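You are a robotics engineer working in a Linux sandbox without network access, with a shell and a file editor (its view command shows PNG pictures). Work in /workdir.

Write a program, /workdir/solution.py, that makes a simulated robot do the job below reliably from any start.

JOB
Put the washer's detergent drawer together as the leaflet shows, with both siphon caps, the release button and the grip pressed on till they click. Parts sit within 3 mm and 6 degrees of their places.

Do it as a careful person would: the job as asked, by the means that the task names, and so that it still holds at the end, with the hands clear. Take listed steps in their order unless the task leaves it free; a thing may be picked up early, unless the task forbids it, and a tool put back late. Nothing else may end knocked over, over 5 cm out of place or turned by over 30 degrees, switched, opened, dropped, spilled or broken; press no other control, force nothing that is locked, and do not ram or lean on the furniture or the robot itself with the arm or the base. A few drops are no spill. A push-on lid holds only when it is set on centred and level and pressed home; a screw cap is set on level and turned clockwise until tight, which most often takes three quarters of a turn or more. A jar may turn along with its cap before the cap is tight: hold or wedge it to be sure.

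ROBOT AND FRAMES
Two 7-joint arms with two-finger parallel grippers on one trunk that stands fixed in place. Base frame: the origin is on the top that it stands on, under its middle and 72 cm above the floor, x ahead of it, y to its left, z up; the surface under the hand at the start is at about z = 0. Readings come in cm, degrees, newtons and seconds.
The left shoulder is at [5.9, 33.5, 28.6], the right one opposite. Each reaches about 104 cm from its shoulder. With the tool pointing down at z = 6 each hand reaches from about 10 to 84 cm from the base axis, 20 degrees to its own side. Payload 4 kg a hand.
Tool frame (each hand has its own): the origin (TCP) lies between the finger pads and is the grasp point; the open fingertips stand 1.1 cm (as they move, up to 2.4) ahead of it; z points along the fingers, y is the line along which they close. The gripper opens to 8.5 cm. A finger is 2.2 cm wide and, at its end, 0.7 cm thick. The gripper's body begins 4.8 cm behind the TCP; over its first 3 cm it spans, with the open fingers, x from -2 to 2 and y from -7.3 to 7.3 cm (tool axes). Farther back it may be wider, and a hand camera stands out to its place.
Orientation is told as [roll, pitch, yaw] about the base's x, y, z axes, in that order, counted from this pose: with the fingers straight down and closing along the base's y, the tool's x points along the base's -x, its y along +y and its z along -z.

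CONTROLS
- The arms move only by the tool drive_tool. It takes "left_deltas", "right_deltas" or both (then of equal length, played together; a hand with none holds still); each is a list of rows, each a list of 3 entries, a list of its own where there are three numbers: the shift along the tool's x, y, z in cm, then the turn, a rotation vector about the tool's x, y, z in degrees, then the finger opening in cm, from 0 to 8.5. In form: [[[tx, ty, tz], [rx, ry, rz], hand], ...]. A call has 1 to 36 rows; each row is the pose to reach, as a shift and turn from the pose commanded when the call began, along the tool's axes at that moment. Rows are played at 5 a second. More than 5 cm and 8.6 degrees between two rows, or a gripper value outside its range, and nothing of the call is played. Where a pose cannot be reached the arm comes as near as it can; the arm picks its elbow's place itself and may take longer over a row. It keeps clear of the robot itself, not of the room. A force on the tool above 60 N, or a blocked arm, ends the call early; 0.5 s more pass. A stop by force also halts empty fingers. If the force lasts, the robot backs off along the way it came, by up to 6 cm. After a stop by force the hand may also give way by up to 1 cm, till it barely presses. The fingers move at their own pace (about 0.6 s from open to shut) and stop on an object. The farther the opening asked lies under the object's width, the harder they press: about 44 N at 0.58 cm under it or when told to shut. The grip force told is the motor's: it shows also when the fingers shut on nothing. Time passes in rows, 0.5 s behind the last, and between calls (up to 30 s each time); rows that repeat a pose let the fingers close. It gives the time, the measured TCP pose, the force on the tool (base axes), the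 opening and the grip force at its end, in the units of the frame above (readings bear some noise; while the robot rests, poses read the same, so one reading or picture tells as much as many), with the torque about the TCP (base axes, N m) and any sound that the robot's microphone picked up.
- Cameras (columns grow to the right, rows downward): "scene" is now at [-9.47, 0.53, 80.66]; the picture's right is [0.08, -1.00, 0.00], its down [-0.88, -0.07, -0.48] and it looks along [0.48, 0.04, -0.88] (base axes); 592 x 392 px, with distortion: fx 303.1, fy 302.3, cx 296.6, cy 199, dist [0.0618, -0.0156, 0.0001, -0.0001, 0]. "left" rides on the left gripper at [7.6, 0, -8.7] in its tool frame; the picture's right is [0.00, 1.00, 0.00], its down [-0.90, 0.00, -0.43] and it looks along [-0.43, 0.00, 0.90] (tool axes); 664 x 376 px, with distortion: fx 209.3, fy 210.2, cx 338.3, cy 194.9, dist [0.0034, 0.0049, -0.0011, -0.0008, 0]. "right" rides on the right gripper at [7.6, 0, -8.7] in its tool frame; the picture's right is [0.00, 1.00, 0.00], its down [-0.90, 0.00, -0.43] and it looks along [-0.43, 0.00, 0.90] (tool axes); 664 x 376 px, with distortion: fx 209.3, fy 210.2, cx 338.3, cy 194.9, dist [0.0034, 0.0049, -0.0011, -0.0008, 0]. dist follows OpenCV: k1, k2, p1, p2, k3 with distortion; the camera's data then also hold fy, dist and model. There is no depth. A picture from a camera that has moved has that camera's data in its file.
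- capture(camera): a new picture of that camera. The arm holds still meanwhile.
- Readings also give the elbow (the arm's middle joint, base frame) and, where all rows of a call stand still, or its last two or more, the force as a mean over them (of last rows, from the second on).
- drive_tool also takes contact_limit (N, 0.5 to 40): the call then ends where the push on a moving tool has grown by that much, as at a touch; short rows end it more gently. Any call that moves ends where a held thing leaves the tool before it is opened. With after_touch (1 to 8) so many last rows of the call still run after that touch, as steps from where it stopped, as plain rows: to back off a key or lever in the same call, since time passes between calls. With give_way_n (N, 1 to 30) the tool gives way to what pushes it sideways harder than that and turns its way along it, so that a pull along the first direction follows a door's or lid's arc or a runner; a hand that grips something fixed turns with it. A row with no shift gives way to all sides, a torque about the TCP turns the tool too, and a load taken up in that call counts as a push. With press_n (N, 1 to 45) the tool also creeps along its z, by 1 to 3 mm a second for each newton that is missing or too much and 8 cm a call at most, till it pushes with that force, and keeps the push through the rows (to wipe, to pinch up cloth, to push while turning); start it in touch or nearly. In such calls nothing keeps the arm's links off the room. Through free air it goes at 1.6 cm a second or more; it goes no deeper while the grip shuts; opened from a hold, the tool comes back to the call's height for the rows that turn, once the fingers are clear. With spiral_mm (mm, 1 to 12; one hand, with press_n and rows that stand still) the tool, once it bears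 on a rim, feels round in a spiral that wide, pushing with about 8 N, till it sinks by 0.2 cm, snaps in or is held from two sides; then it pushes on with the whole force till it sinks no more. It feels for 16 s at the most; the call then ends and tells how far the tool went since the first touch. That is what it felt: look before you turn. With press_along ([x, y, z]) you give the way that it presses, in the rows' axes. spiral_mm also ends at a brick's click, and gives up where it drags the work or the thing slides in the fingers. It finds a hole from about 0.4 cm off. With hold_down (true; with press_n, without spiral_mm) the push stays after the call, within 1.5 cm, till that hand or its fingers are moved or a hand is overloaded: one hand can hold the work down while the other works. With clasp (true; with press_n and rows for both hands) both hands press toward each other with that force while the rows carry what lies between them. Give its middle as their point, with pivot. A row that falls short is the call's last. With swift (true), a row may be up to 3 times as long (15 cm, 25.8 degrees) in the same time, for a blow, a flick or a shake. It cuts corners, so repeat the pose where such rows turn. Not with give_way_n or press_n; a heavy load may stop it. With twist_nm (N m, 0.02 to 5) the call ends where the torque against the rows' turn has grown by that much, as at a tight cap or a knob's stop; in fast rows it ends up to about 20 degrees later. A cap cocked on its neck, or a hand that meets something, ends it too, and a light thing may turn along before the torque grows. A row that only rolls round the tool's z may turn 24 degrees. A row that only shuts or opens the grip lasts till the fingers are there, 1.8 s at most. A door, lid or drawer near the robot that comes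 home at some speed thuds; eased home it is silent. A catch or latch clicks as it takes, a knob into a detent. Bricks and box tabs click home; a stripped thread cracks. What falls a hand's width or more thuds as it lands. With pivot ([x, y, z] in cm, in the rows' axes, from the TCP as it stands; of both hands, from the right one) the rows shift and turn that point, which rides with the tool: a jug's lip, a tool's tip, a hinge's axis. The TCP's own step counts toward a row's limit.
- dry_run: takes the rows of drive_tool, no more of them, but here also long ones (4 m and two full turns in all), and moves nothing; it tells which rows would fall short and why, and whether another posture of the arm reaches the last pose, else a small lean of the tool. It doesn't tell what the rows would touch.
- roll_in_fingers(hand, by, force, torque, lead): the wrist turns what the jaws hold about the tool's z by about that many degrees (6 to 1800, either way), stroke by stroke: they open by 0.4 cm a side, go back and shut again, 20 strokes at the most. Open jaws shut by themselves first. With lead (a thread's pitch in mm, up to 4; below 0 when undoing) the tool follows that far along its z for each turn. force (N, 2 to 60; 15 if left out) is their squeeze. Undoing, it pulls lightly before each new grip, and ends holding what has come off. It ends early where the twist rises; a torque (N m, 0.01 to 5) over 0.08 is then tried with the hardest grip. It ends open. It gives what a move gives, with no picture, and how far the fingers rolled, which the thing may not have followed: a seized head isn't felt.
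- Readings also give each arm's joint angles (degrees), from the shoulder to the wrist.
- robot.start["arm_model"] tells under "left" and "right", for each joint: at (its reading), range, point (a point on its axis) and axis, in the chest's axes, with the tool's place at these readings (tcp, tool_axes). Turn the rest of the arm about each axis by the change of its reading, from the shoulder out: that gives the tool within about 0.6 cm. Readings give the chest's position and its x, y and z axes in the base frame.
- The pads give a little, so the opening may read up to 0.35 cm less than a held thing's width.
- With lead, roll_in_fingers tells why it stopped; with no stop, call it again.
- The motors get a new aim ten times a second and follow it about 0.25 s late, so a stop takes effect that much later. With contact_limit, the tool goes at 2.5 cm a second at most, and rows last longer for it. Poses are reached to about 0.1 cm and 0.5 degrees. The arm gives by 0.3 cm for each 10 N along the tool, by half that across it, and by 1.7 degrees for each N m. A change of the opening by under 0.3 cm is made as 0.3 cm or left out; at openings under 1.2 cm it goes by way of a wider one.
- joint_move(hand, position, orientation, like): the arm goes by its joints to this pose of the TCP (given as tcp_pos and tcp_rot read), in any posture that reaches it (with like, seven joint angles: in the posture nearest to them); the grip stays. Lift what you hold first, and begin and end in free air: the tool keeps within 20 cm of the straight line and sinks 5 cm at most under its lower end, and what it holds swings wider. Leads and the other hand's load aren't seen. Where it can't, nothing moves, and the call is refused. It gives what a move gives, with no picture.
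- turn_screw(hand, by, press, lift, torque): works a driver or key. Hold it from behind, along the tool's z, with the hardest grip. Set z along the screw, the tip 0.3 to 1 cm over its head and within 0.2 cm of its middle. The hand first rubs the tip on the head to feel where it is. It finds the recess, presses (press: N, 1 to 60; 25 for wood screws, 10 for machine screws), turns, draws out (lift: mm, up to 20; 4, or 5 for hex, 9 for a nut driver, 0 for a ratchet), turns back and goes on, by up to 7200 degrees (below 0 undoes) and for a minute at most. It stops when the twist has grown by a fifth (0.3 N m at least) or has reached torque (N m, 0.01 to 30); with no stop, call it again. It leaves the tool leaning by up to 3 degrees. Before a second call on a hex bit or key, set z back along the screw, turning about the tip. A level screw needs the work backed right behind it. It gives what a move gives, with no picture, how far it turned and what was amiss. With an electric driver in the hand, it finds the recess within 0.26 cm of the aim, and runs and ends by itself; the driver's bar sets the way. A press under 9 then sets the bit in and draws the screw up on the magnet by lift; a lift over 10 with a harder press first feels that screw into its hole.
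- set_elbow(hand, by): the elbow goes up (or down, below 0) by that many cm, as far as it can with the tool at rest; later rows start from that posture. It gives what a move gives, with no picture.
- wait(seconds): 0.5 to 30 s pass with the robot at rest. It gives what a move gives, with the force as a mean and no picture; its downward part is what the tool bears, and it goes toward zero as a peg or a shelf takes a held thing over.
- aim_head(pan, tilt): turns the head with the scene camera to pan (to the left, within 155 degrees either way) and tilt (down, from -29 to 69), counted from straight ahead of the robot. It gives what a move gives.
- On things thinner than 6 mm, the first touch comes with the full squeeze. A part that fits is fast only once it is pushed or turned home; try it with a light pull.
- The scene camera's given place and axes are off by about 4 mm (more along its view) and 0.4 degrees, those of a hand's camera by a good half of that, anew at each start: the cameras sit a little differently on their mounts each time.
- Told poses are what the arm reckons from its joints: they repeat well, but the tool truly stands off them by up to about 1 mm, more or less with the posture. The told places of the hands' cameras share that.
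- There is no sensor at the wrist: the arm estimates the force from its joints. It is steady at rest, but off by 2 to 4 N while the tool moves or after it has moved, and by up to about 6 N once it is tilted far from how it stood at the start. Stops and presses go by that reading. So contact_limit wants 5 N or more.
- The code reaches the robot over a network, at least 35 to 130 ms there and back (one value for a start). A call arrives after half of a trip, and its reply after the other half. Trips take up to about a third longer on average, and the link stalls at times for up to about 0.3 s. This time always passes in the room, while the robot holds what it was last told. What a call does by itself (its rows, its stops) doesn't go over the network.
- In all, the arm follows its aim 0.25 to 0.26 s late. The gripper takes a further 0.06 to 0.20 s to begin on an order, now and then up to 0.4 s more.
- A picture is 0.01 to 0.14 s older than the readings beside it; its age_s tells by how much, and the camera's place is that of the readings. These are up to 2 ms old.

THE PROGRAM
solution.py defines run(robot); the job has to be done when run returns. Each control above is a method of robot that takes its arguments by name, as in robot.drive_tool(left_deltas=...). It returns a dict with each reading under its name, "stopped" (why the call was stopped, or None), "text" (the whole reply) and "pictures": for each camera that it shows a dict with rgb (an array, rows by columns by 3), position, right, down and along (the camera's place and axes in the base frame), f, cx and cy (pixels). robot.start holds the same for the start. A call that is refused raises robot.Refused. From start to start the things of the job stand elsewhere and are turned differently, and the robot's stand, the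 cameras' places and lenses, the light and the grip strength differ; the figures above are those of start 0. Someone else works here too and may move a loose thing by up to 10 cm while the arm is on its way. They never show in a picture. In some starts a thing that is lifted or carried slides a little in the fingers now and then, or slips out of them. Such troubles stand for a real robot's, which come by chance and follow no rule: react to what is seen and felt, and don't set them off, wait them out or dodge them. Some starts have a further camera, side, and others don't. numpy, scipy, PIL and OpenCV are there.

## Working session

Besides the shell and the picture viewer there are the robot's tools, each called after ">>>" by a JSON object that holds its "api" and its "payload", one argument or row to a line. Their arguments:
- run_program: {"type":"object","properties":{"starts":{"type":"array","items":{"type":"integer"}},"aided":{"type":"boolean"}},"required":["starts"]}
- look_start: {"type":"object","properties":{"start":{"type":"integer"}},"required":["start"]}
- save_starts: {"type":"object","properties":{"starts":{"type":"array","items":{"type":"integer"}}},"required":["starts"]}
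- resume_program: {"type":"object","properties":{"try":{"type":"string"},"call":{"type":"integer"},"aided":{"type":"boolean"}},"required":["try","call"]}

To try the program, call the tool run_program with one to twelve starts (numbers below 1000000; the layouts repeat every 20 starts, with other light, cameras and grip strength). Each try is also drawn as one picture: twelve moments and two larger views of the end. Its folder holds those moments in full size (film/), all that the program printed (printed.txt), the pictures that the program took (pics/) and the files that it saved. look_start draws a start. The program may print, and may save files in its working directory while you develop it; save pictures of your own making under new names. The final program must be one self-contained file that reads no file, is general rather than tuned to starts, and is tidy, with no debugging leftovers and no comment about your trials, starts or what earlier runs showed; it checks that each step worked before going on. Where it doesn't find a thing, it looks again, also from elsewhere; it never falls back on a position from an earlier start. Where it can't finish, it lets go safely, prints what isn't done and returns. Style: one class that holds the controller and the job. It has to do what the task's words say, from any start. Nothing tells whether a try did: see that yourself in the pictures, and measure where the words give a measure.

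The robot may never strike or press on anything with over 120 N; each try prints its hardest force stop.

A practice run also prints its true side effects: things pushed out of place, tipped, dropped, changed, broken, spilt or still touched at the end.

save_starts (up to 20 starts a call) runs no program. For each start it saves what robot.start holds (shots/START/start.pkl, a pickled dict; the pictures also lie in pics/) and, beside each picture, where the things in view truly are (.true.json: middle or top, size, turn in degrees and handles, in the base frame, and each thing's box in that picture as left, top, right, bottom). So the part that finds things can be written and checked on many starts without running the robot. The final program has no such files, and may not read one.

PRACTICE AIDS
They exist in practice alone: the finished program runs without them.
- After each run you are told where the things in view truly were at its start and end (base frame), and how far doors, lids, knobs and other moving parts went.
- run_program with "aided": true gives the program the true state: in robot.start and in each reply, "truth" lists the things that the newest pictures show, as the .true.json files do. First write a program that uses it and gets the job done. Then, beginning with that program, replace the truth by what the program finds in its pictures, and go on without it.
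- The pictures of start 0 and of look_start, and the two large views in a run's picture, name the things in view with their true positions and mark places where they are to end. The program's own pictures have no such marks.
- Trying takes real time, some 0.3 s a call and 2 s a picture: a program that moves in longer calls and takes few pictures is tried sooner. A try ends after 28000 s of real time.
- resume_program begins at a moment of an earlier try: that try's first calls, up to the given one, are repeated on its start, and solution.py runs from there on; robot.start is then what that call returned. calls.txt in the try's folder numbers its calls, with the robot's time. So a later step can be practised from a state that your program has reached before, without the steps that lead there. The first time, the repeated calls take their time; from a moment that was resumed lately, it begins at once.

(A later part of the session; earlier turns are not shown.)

```bash
cd /workdir; cat > dev/show.py <<'EOF'
import sys,cv2,pickle,numpy as np
run=sys.argv[1]; names=sys.argv[4:]; cols=int(sys.argv[2]); s=float(sys.argv[3])
ims=[]
for n in names:
    if n.endswith('.png'): a=cv2.imread(f'{run}/{n}')[::-1,::-1].copy()
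    else: a=np.ascontiguousarray(pickle.load(open(f'{run}/{n}.pkl','rb'))['rgb'][::-1,::-1,::-1])
    a=cv2.resize(a,None,fx=s,fy=s,interpolation=cv2.INTER_CUBIC)
    cv2.putText(a,n,(5,20),0,0.7,(0,255,255),2); ims.append(a)
while len(ims)%cols: ims.append(ims[0]*0)
cv2.imwrite('/workdir/tmp/a.png',np.vstack([np.hstack(ims[r:r+cols]) for r in range(0,len(ims),cols)]))
EOF
python3 dev/show.py runs/003_start7 2 1.5 body_top body_a body_b body_c body_d body_e; cp tmp/a.png tmp/b.png
python3 dev/show.py runs/003_start7 2 1.5 front_top front_a grip_top front_out front_in front_in2; cp tmp/a.png tmp/c.png
python3 dev/show.py runs/003_start7 2 1.5 r_top r_a r_b r_c r_e body_f; grep -A9 '!!' runs/003_start7/printed.txt | head -40
```

```text
!! left stopped in row 6 (left hand): the arm was blocked (upper arm on something outside); the commanded pose is now the measured one [36.5        44.06707369 10.4893175 ] [35.4  40.39 18.12] time_s: 24.9
left_tcp_pos: [35.4, 40.39, 18.12]
left_tcp_rot: [-3.0, -6.2, -31.7]
left_force: [1.1, 1.2, 0.0]
left_moment: [-0.21, 0.24, 0.01]
left_width: 8.53
left_grip_force: 0.1
left_joint angles: [-79.4, 46.4, -96.0, 122.6, 46.8, 65.6, 173.8]
left_elbow: [10.31, 62.7, 58.1]
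right_tcp_pos: [35.95
--
!! left stopped in row 2 (left hand): the arm was blocked (upper arm on something outside); the commanded pose is now the measured one [27.         36.31170448 14.81148191] [34.98 39.04 18.09] time_s: 26.8
left_tcp_pos: [34.98, 39.04, 18.09]
left_tcp_rot: [-2.4, -6.5, -34.7]
left_force: [0.9, 2.8, -0.9]
left_moment: [-0.54, 0.16, 0.01]
left_width: 8.53
left_grip_force: 0.2
left_joint angles: [-78.1, 46.6, -97.8, 124.2, 47.5, 65.5, 172.9]
left_elbow: [11.0, 62.78, 57.89]
right_tcp_pos: [35
--
!! right stopped in row 9 (right hand): the arm was blocked (upper arm on something outside); the commanded pose is now the measured one [ 30.5        -22.65354682  12.07398086] [ 27.46 -19.06  11.33] time_s: 54.6
left_tcp_pos: [32.01, 35.02, 25.0]
left_tcp_rot: [-0.2, -0.2, 0.0]
left_force: [0.3, 0.0, 1.0]
left_moment: [-0.02, -0.01, 0.06]
left_width: 8.53
left_grip_force: 0.1
left_joint angles: [-71.0, 44.4, -112.3, 118.9, 40.7, 83.3, 125.5]
left_elbow: [14.1, 60.91, 59.11]
right_tcp_pos: [27.4
--
!! right stopped in row 3 (right hand): the arm was blocked (upper arm on something outside); the commanded pose is now the measured one [ 30.5        -15.3848496   12.42729477] [ 28.69 -18.1   11.99] time_s: 56.0
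left_tcp_pos: [32.02, 35.01, 24.98]
left_tcp_rot: [-0.2, -0.2, 0.0]
left_force: [-0.6, 0.0, 1.0]
left_moment: [-0.03, -0.08, 0.04]
left_width: 8.53
left_grip_force: 0.2
```

View /workdir/tmp/b.png

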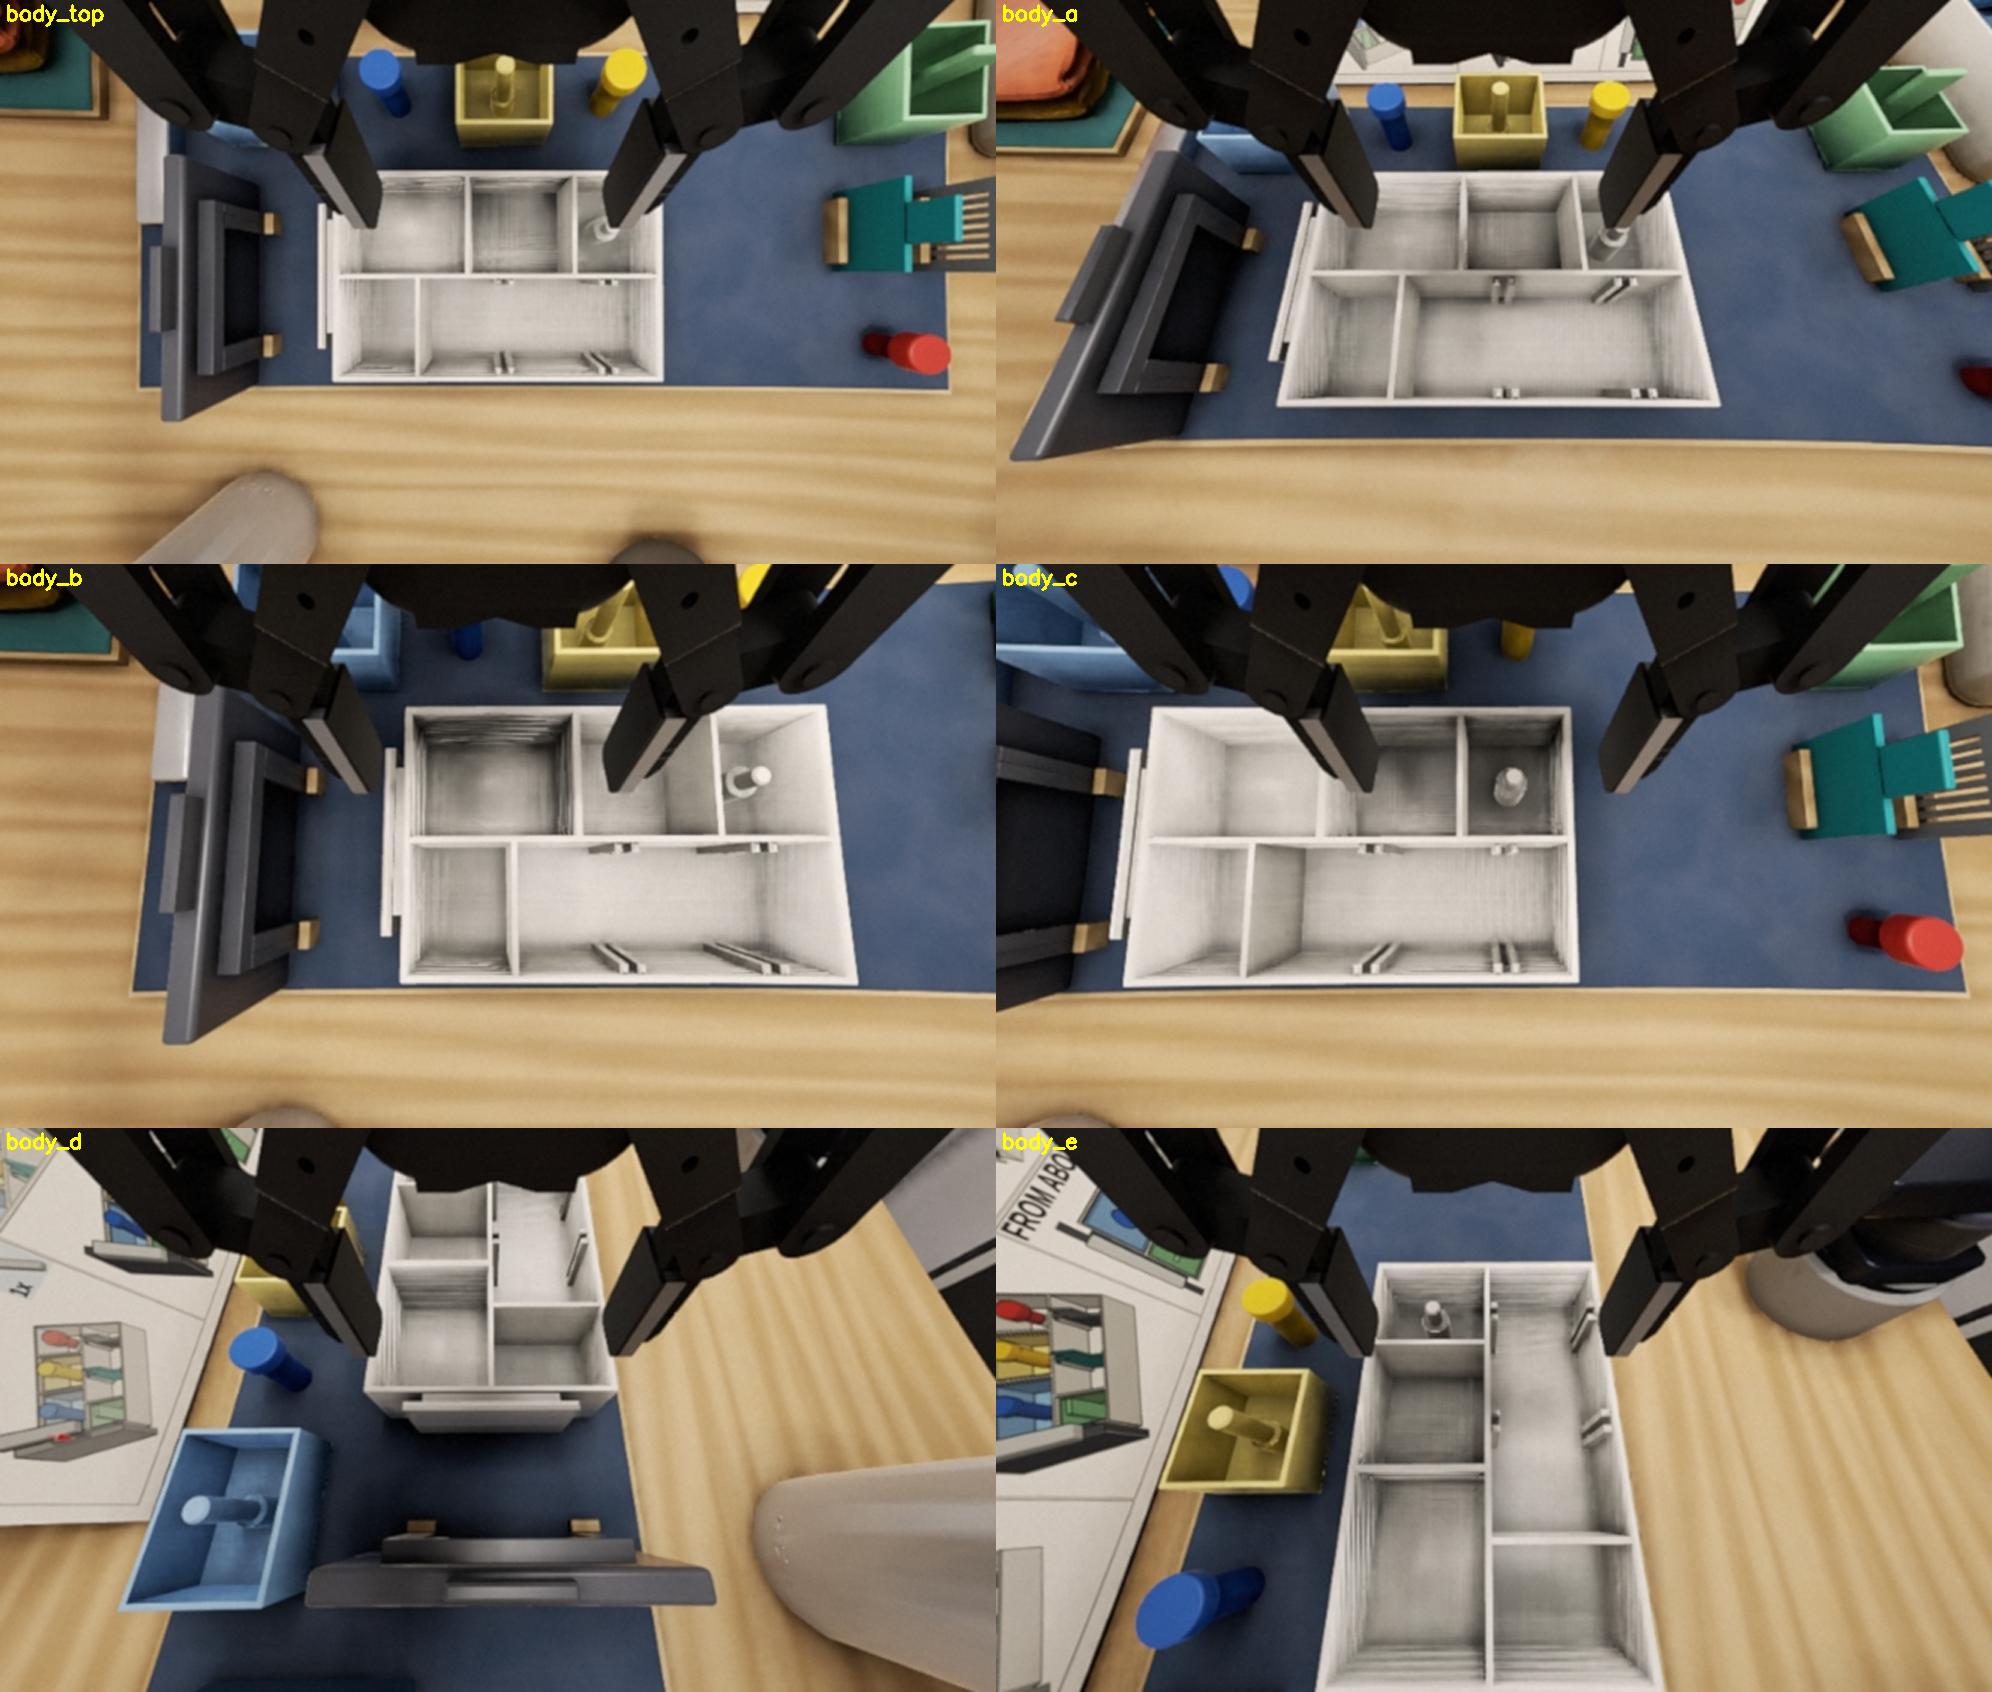

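View /workdir/tmp/c.png

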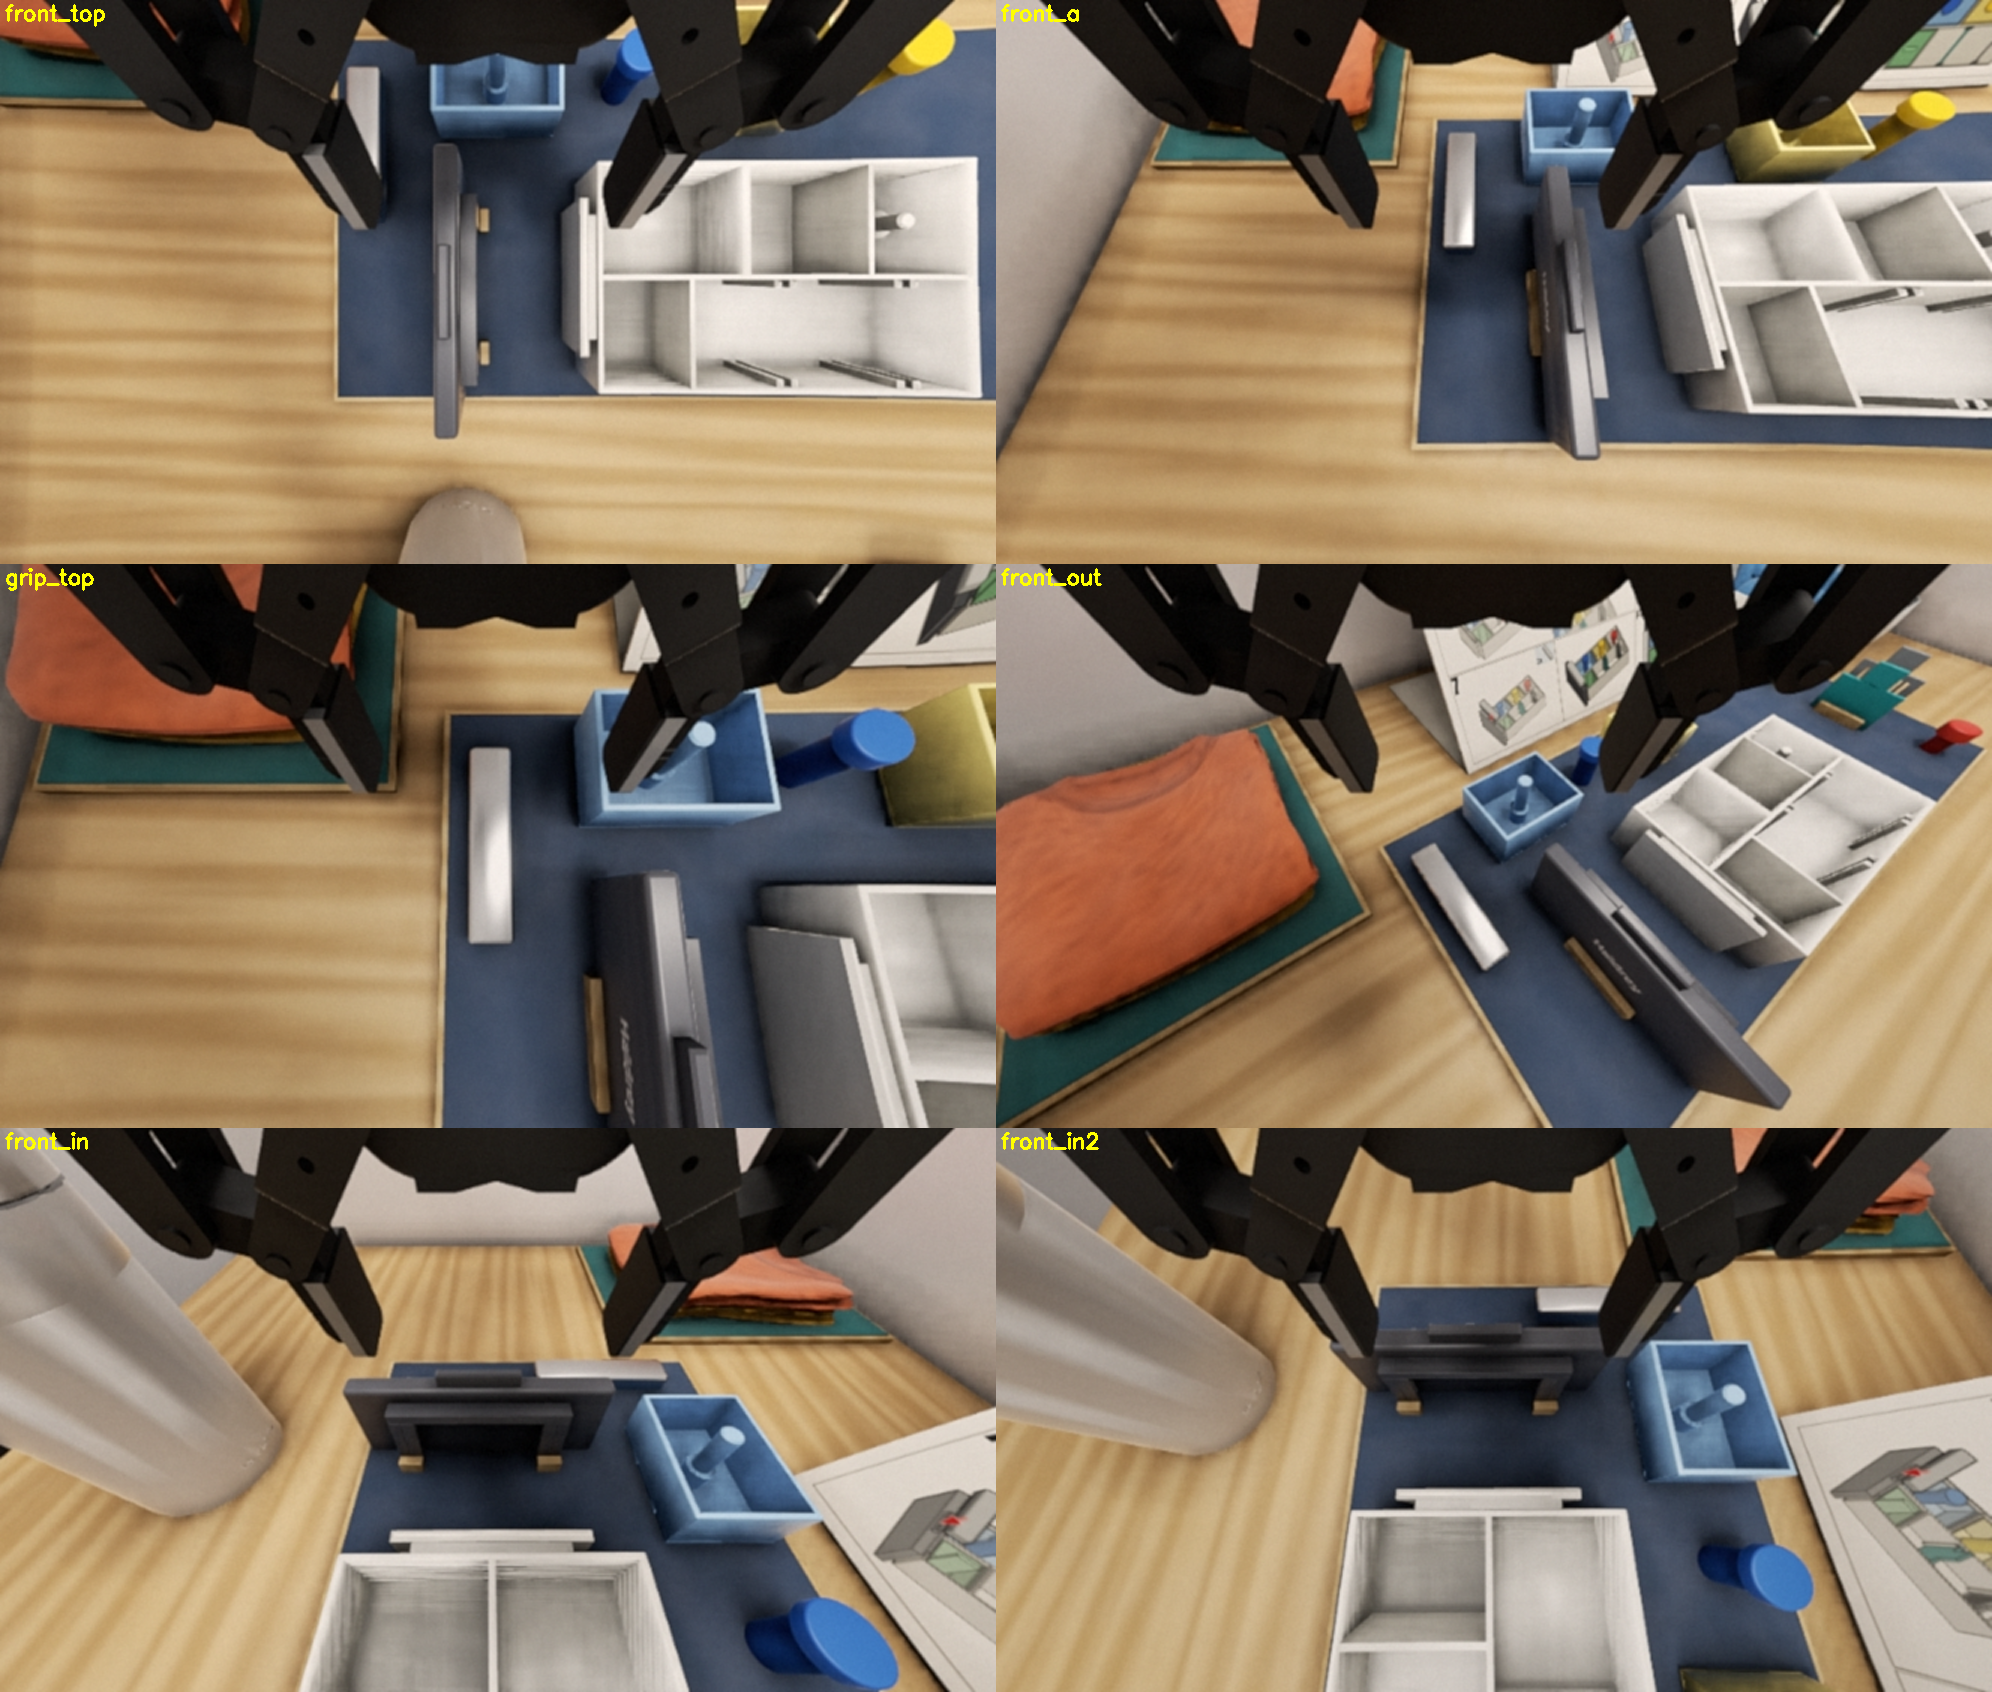

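View /workdir/tmp/a.png

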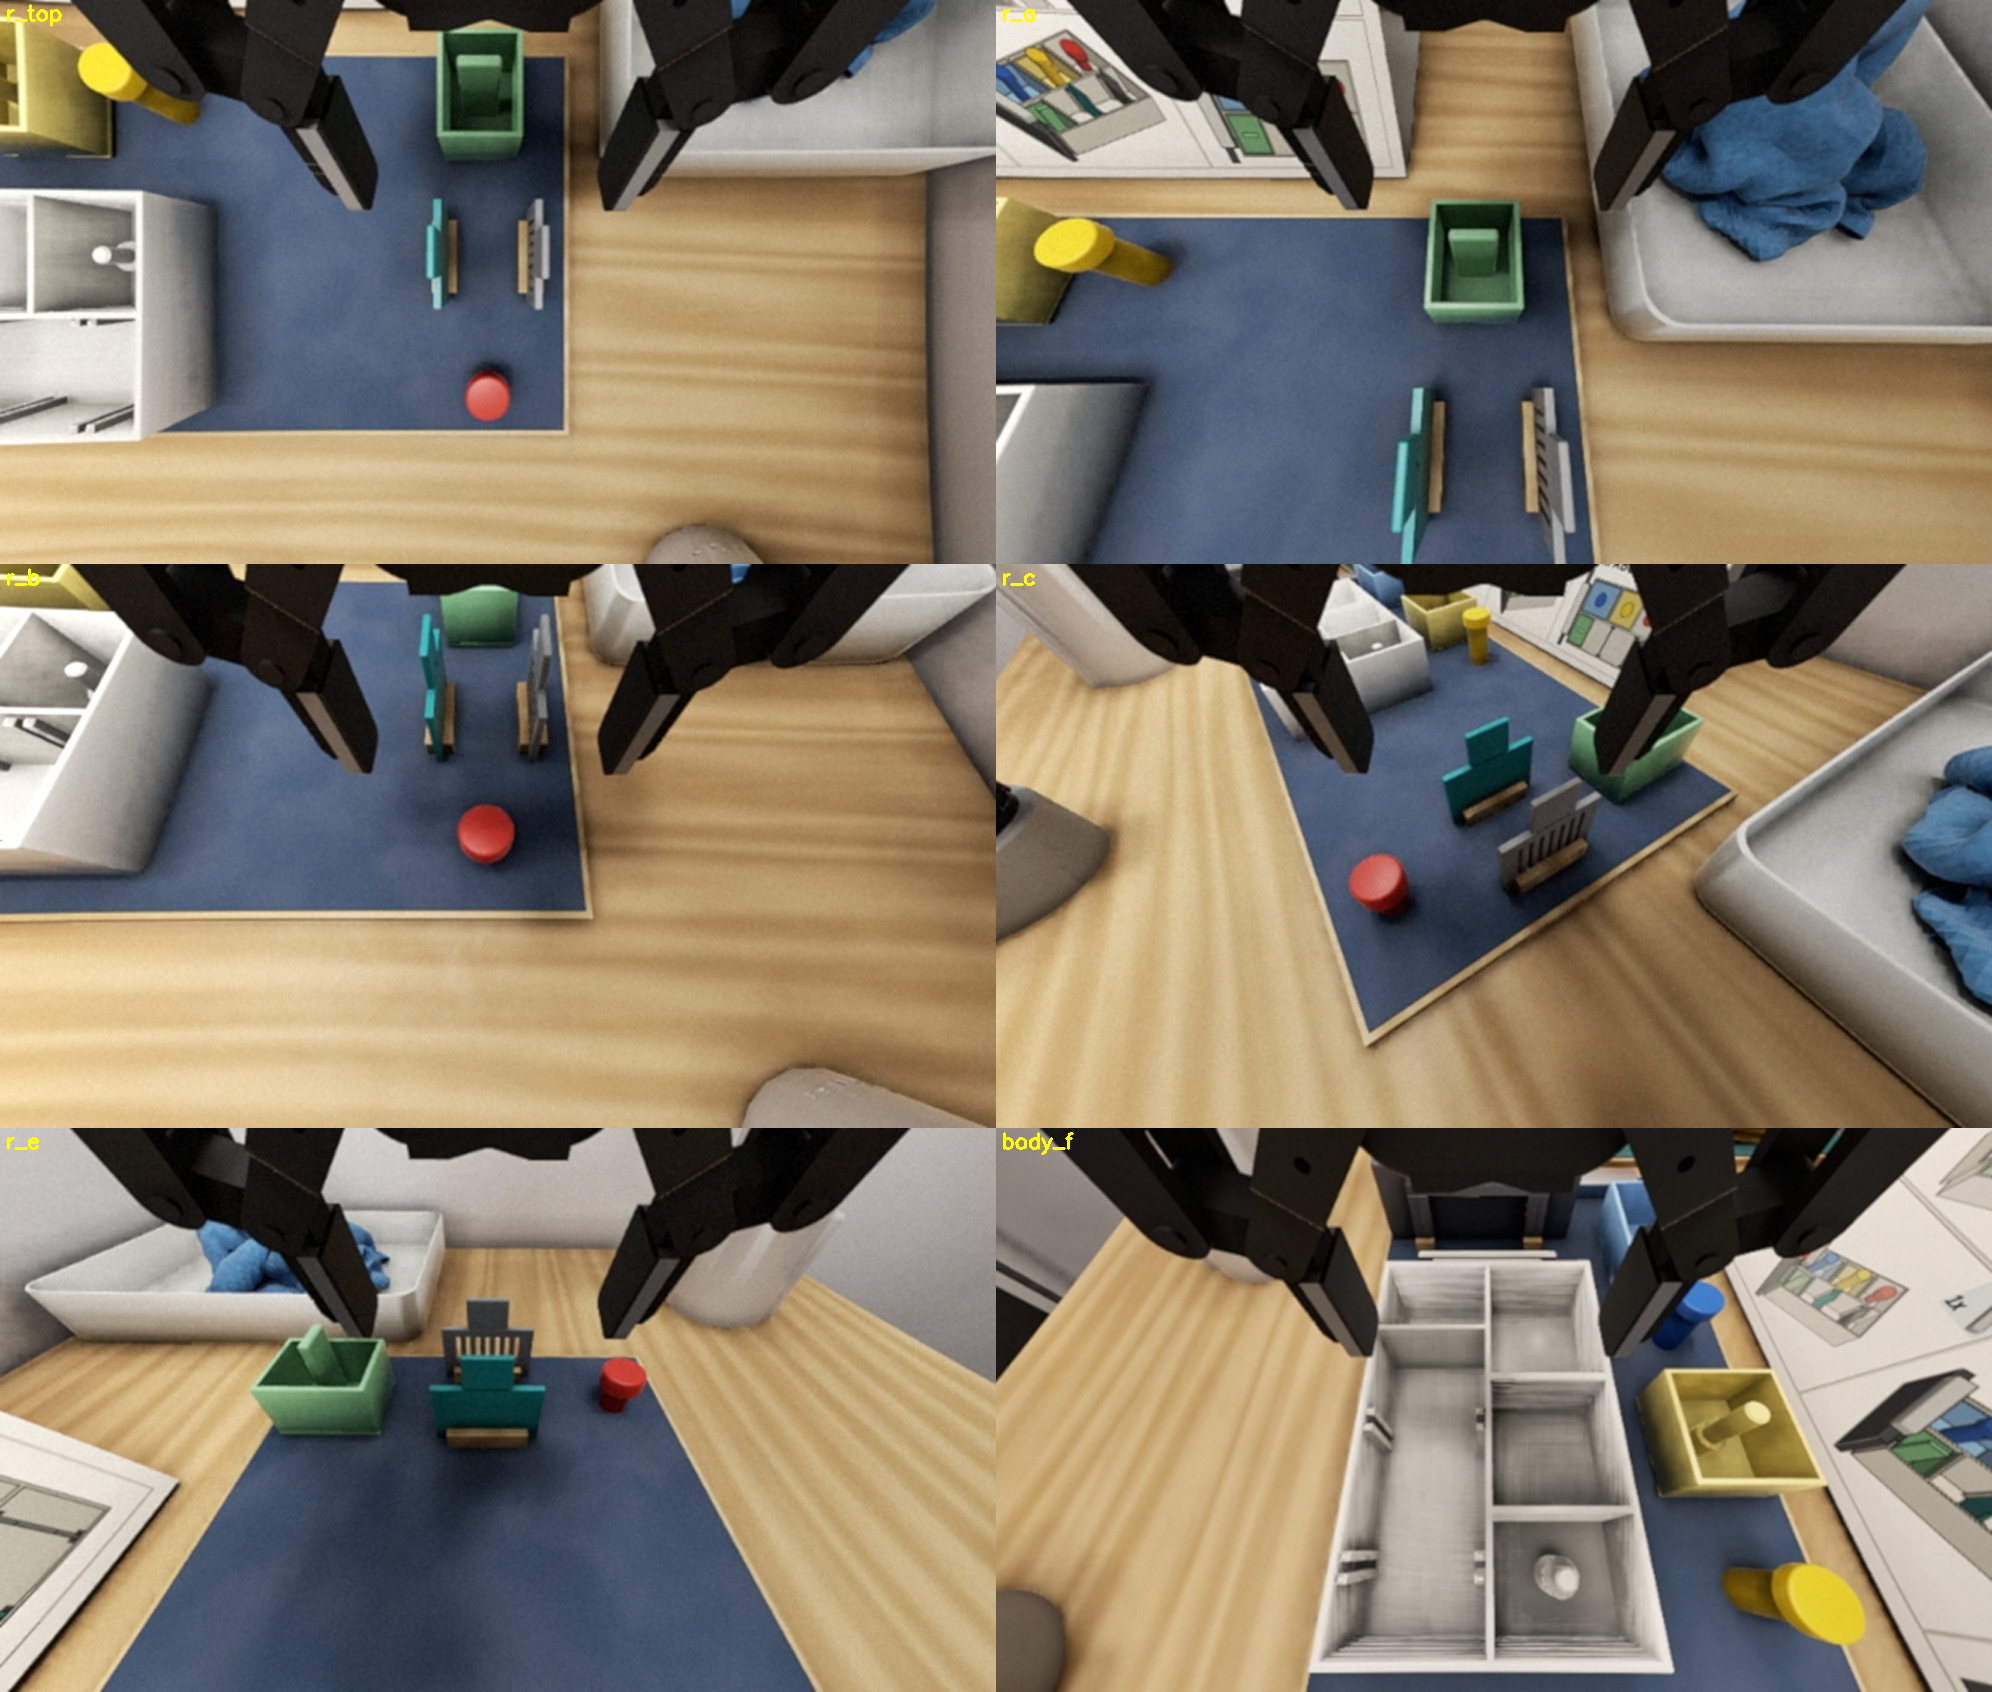

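```bash
cd /workdir; cat > dev/rect.py <<'EOF'
import cv2,pickle,numpy as np
def load(run,n): return pickle.load(open(f'/workdir/runs/{run}/{n}.pkl','rb'))
def proj(pic,P):
    Rc=np.array([pic['right'],pic['down'],pic['along']]); q=(P-pic['position'])@Rc.T
    x,y=q[...,0]/q[...,2],q[...,1]/q[...,2]; k1,k2,p1,p2,k3=pic['dist']; r=x*x+y*y; g=1+k1*r+k2*r*r
    return np.stack([pic['f']*(x*g+2*p1*x*y+p2*(r+2*x*x))+pic['cx'],pic['fy']*(y*g+p1*(r+2*y*y)+2*p2*x*y)+pic['cy']],-1)
def rect(pic,axis,val,ur,vr,s=60,gamma=1.0):
    # axis z: u=-y (right), v=-x (down); axis y: u=x, v=-z; axis x: u=-y, v=-z
    u=np.arange(0,abs(ur[1]-ur[0]),1/s)*np.sign(ur[1]-ur[0])+ur[0]; v=np.arange(0,abs(vr[1]-vr[0]),1/s)*np.sign(vr[1]-vr[0])+vr[0]
    U,V=np.meshgrid(u,v); W=U*0+val
    P=np.stack({'z':(V,U,W),'y':(U,W,V),'x':(W,U,V)}[axis],-1)
    m=proj(pic,P).astype(np.float32)
    a=cv2.remap(np.ascontiguousarray(pic['rgb'][...,::-1]),m[...,0],m[...,1],cv2.INTER_CUBIC)
    a=(255*(a/255.)**gamma).astype(np.uint8)
    for k in range(int(np.ceil(min(ur))),int(max(ur))+1):
        c=int(round(abs(k-ur[0])*s)); 
        if c<a.shape[1]: a[::6,c]=(0,0,255); cv2.putText(a,str(k),(c+2,14),0,0.45,(0,0,255),1)
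    for k in range(int(np.ceil(min(vr))),int(max(vr))+1):
        c=int(round(abs(k-vr[0])*s)); 
        if c<a.shape[0]: a[c,::6]=(0,0,255); cv2.putText(a,str(k),(2,c-2),0,0.45,(0,0,255),1)
    return a
def tile(ims,cols,out='/workdir/tmp/a.png'):
    H=max(a.shape[0] for a in ims); W=max(a.shape[1] for a in ims)
    ims=[cv2.copyMakeBorder(a,0,H-a.shape[0]+3,0,W-a.shape[1]+3,cv2.BORDER_CONSTANT) for a in ims]
    while len(ims)%cols: ims.append(ims[0]*0)
    cv2.imwrite(out,np.vstack([np.hstack(ims[r:r+cols]) for r in range(0,len(ims),cols)]))
EOF
cd dev; python3 -c "
from rect import *
r='003_start7'
tile([rect(load(r,'body_b'),'z',5.9,(27,1),(35,19),60,2)],1)
tile([rect(load(r,'front_in'),'y',32.2,(17,36),(10,0),50,.5),rect(load(r,'front_top'),'z',7.7,(36,30),(36,17),50,.5),rect(load(r,'body_d'),'z',7.7,(36,30),(36,17),50,.5),rect(load(r,'r_e'),'y',-13.8,(26,35),(9,0),80,.7)],4,'/workdir/tmp/b.png')
"
```

```text
(no output)
```

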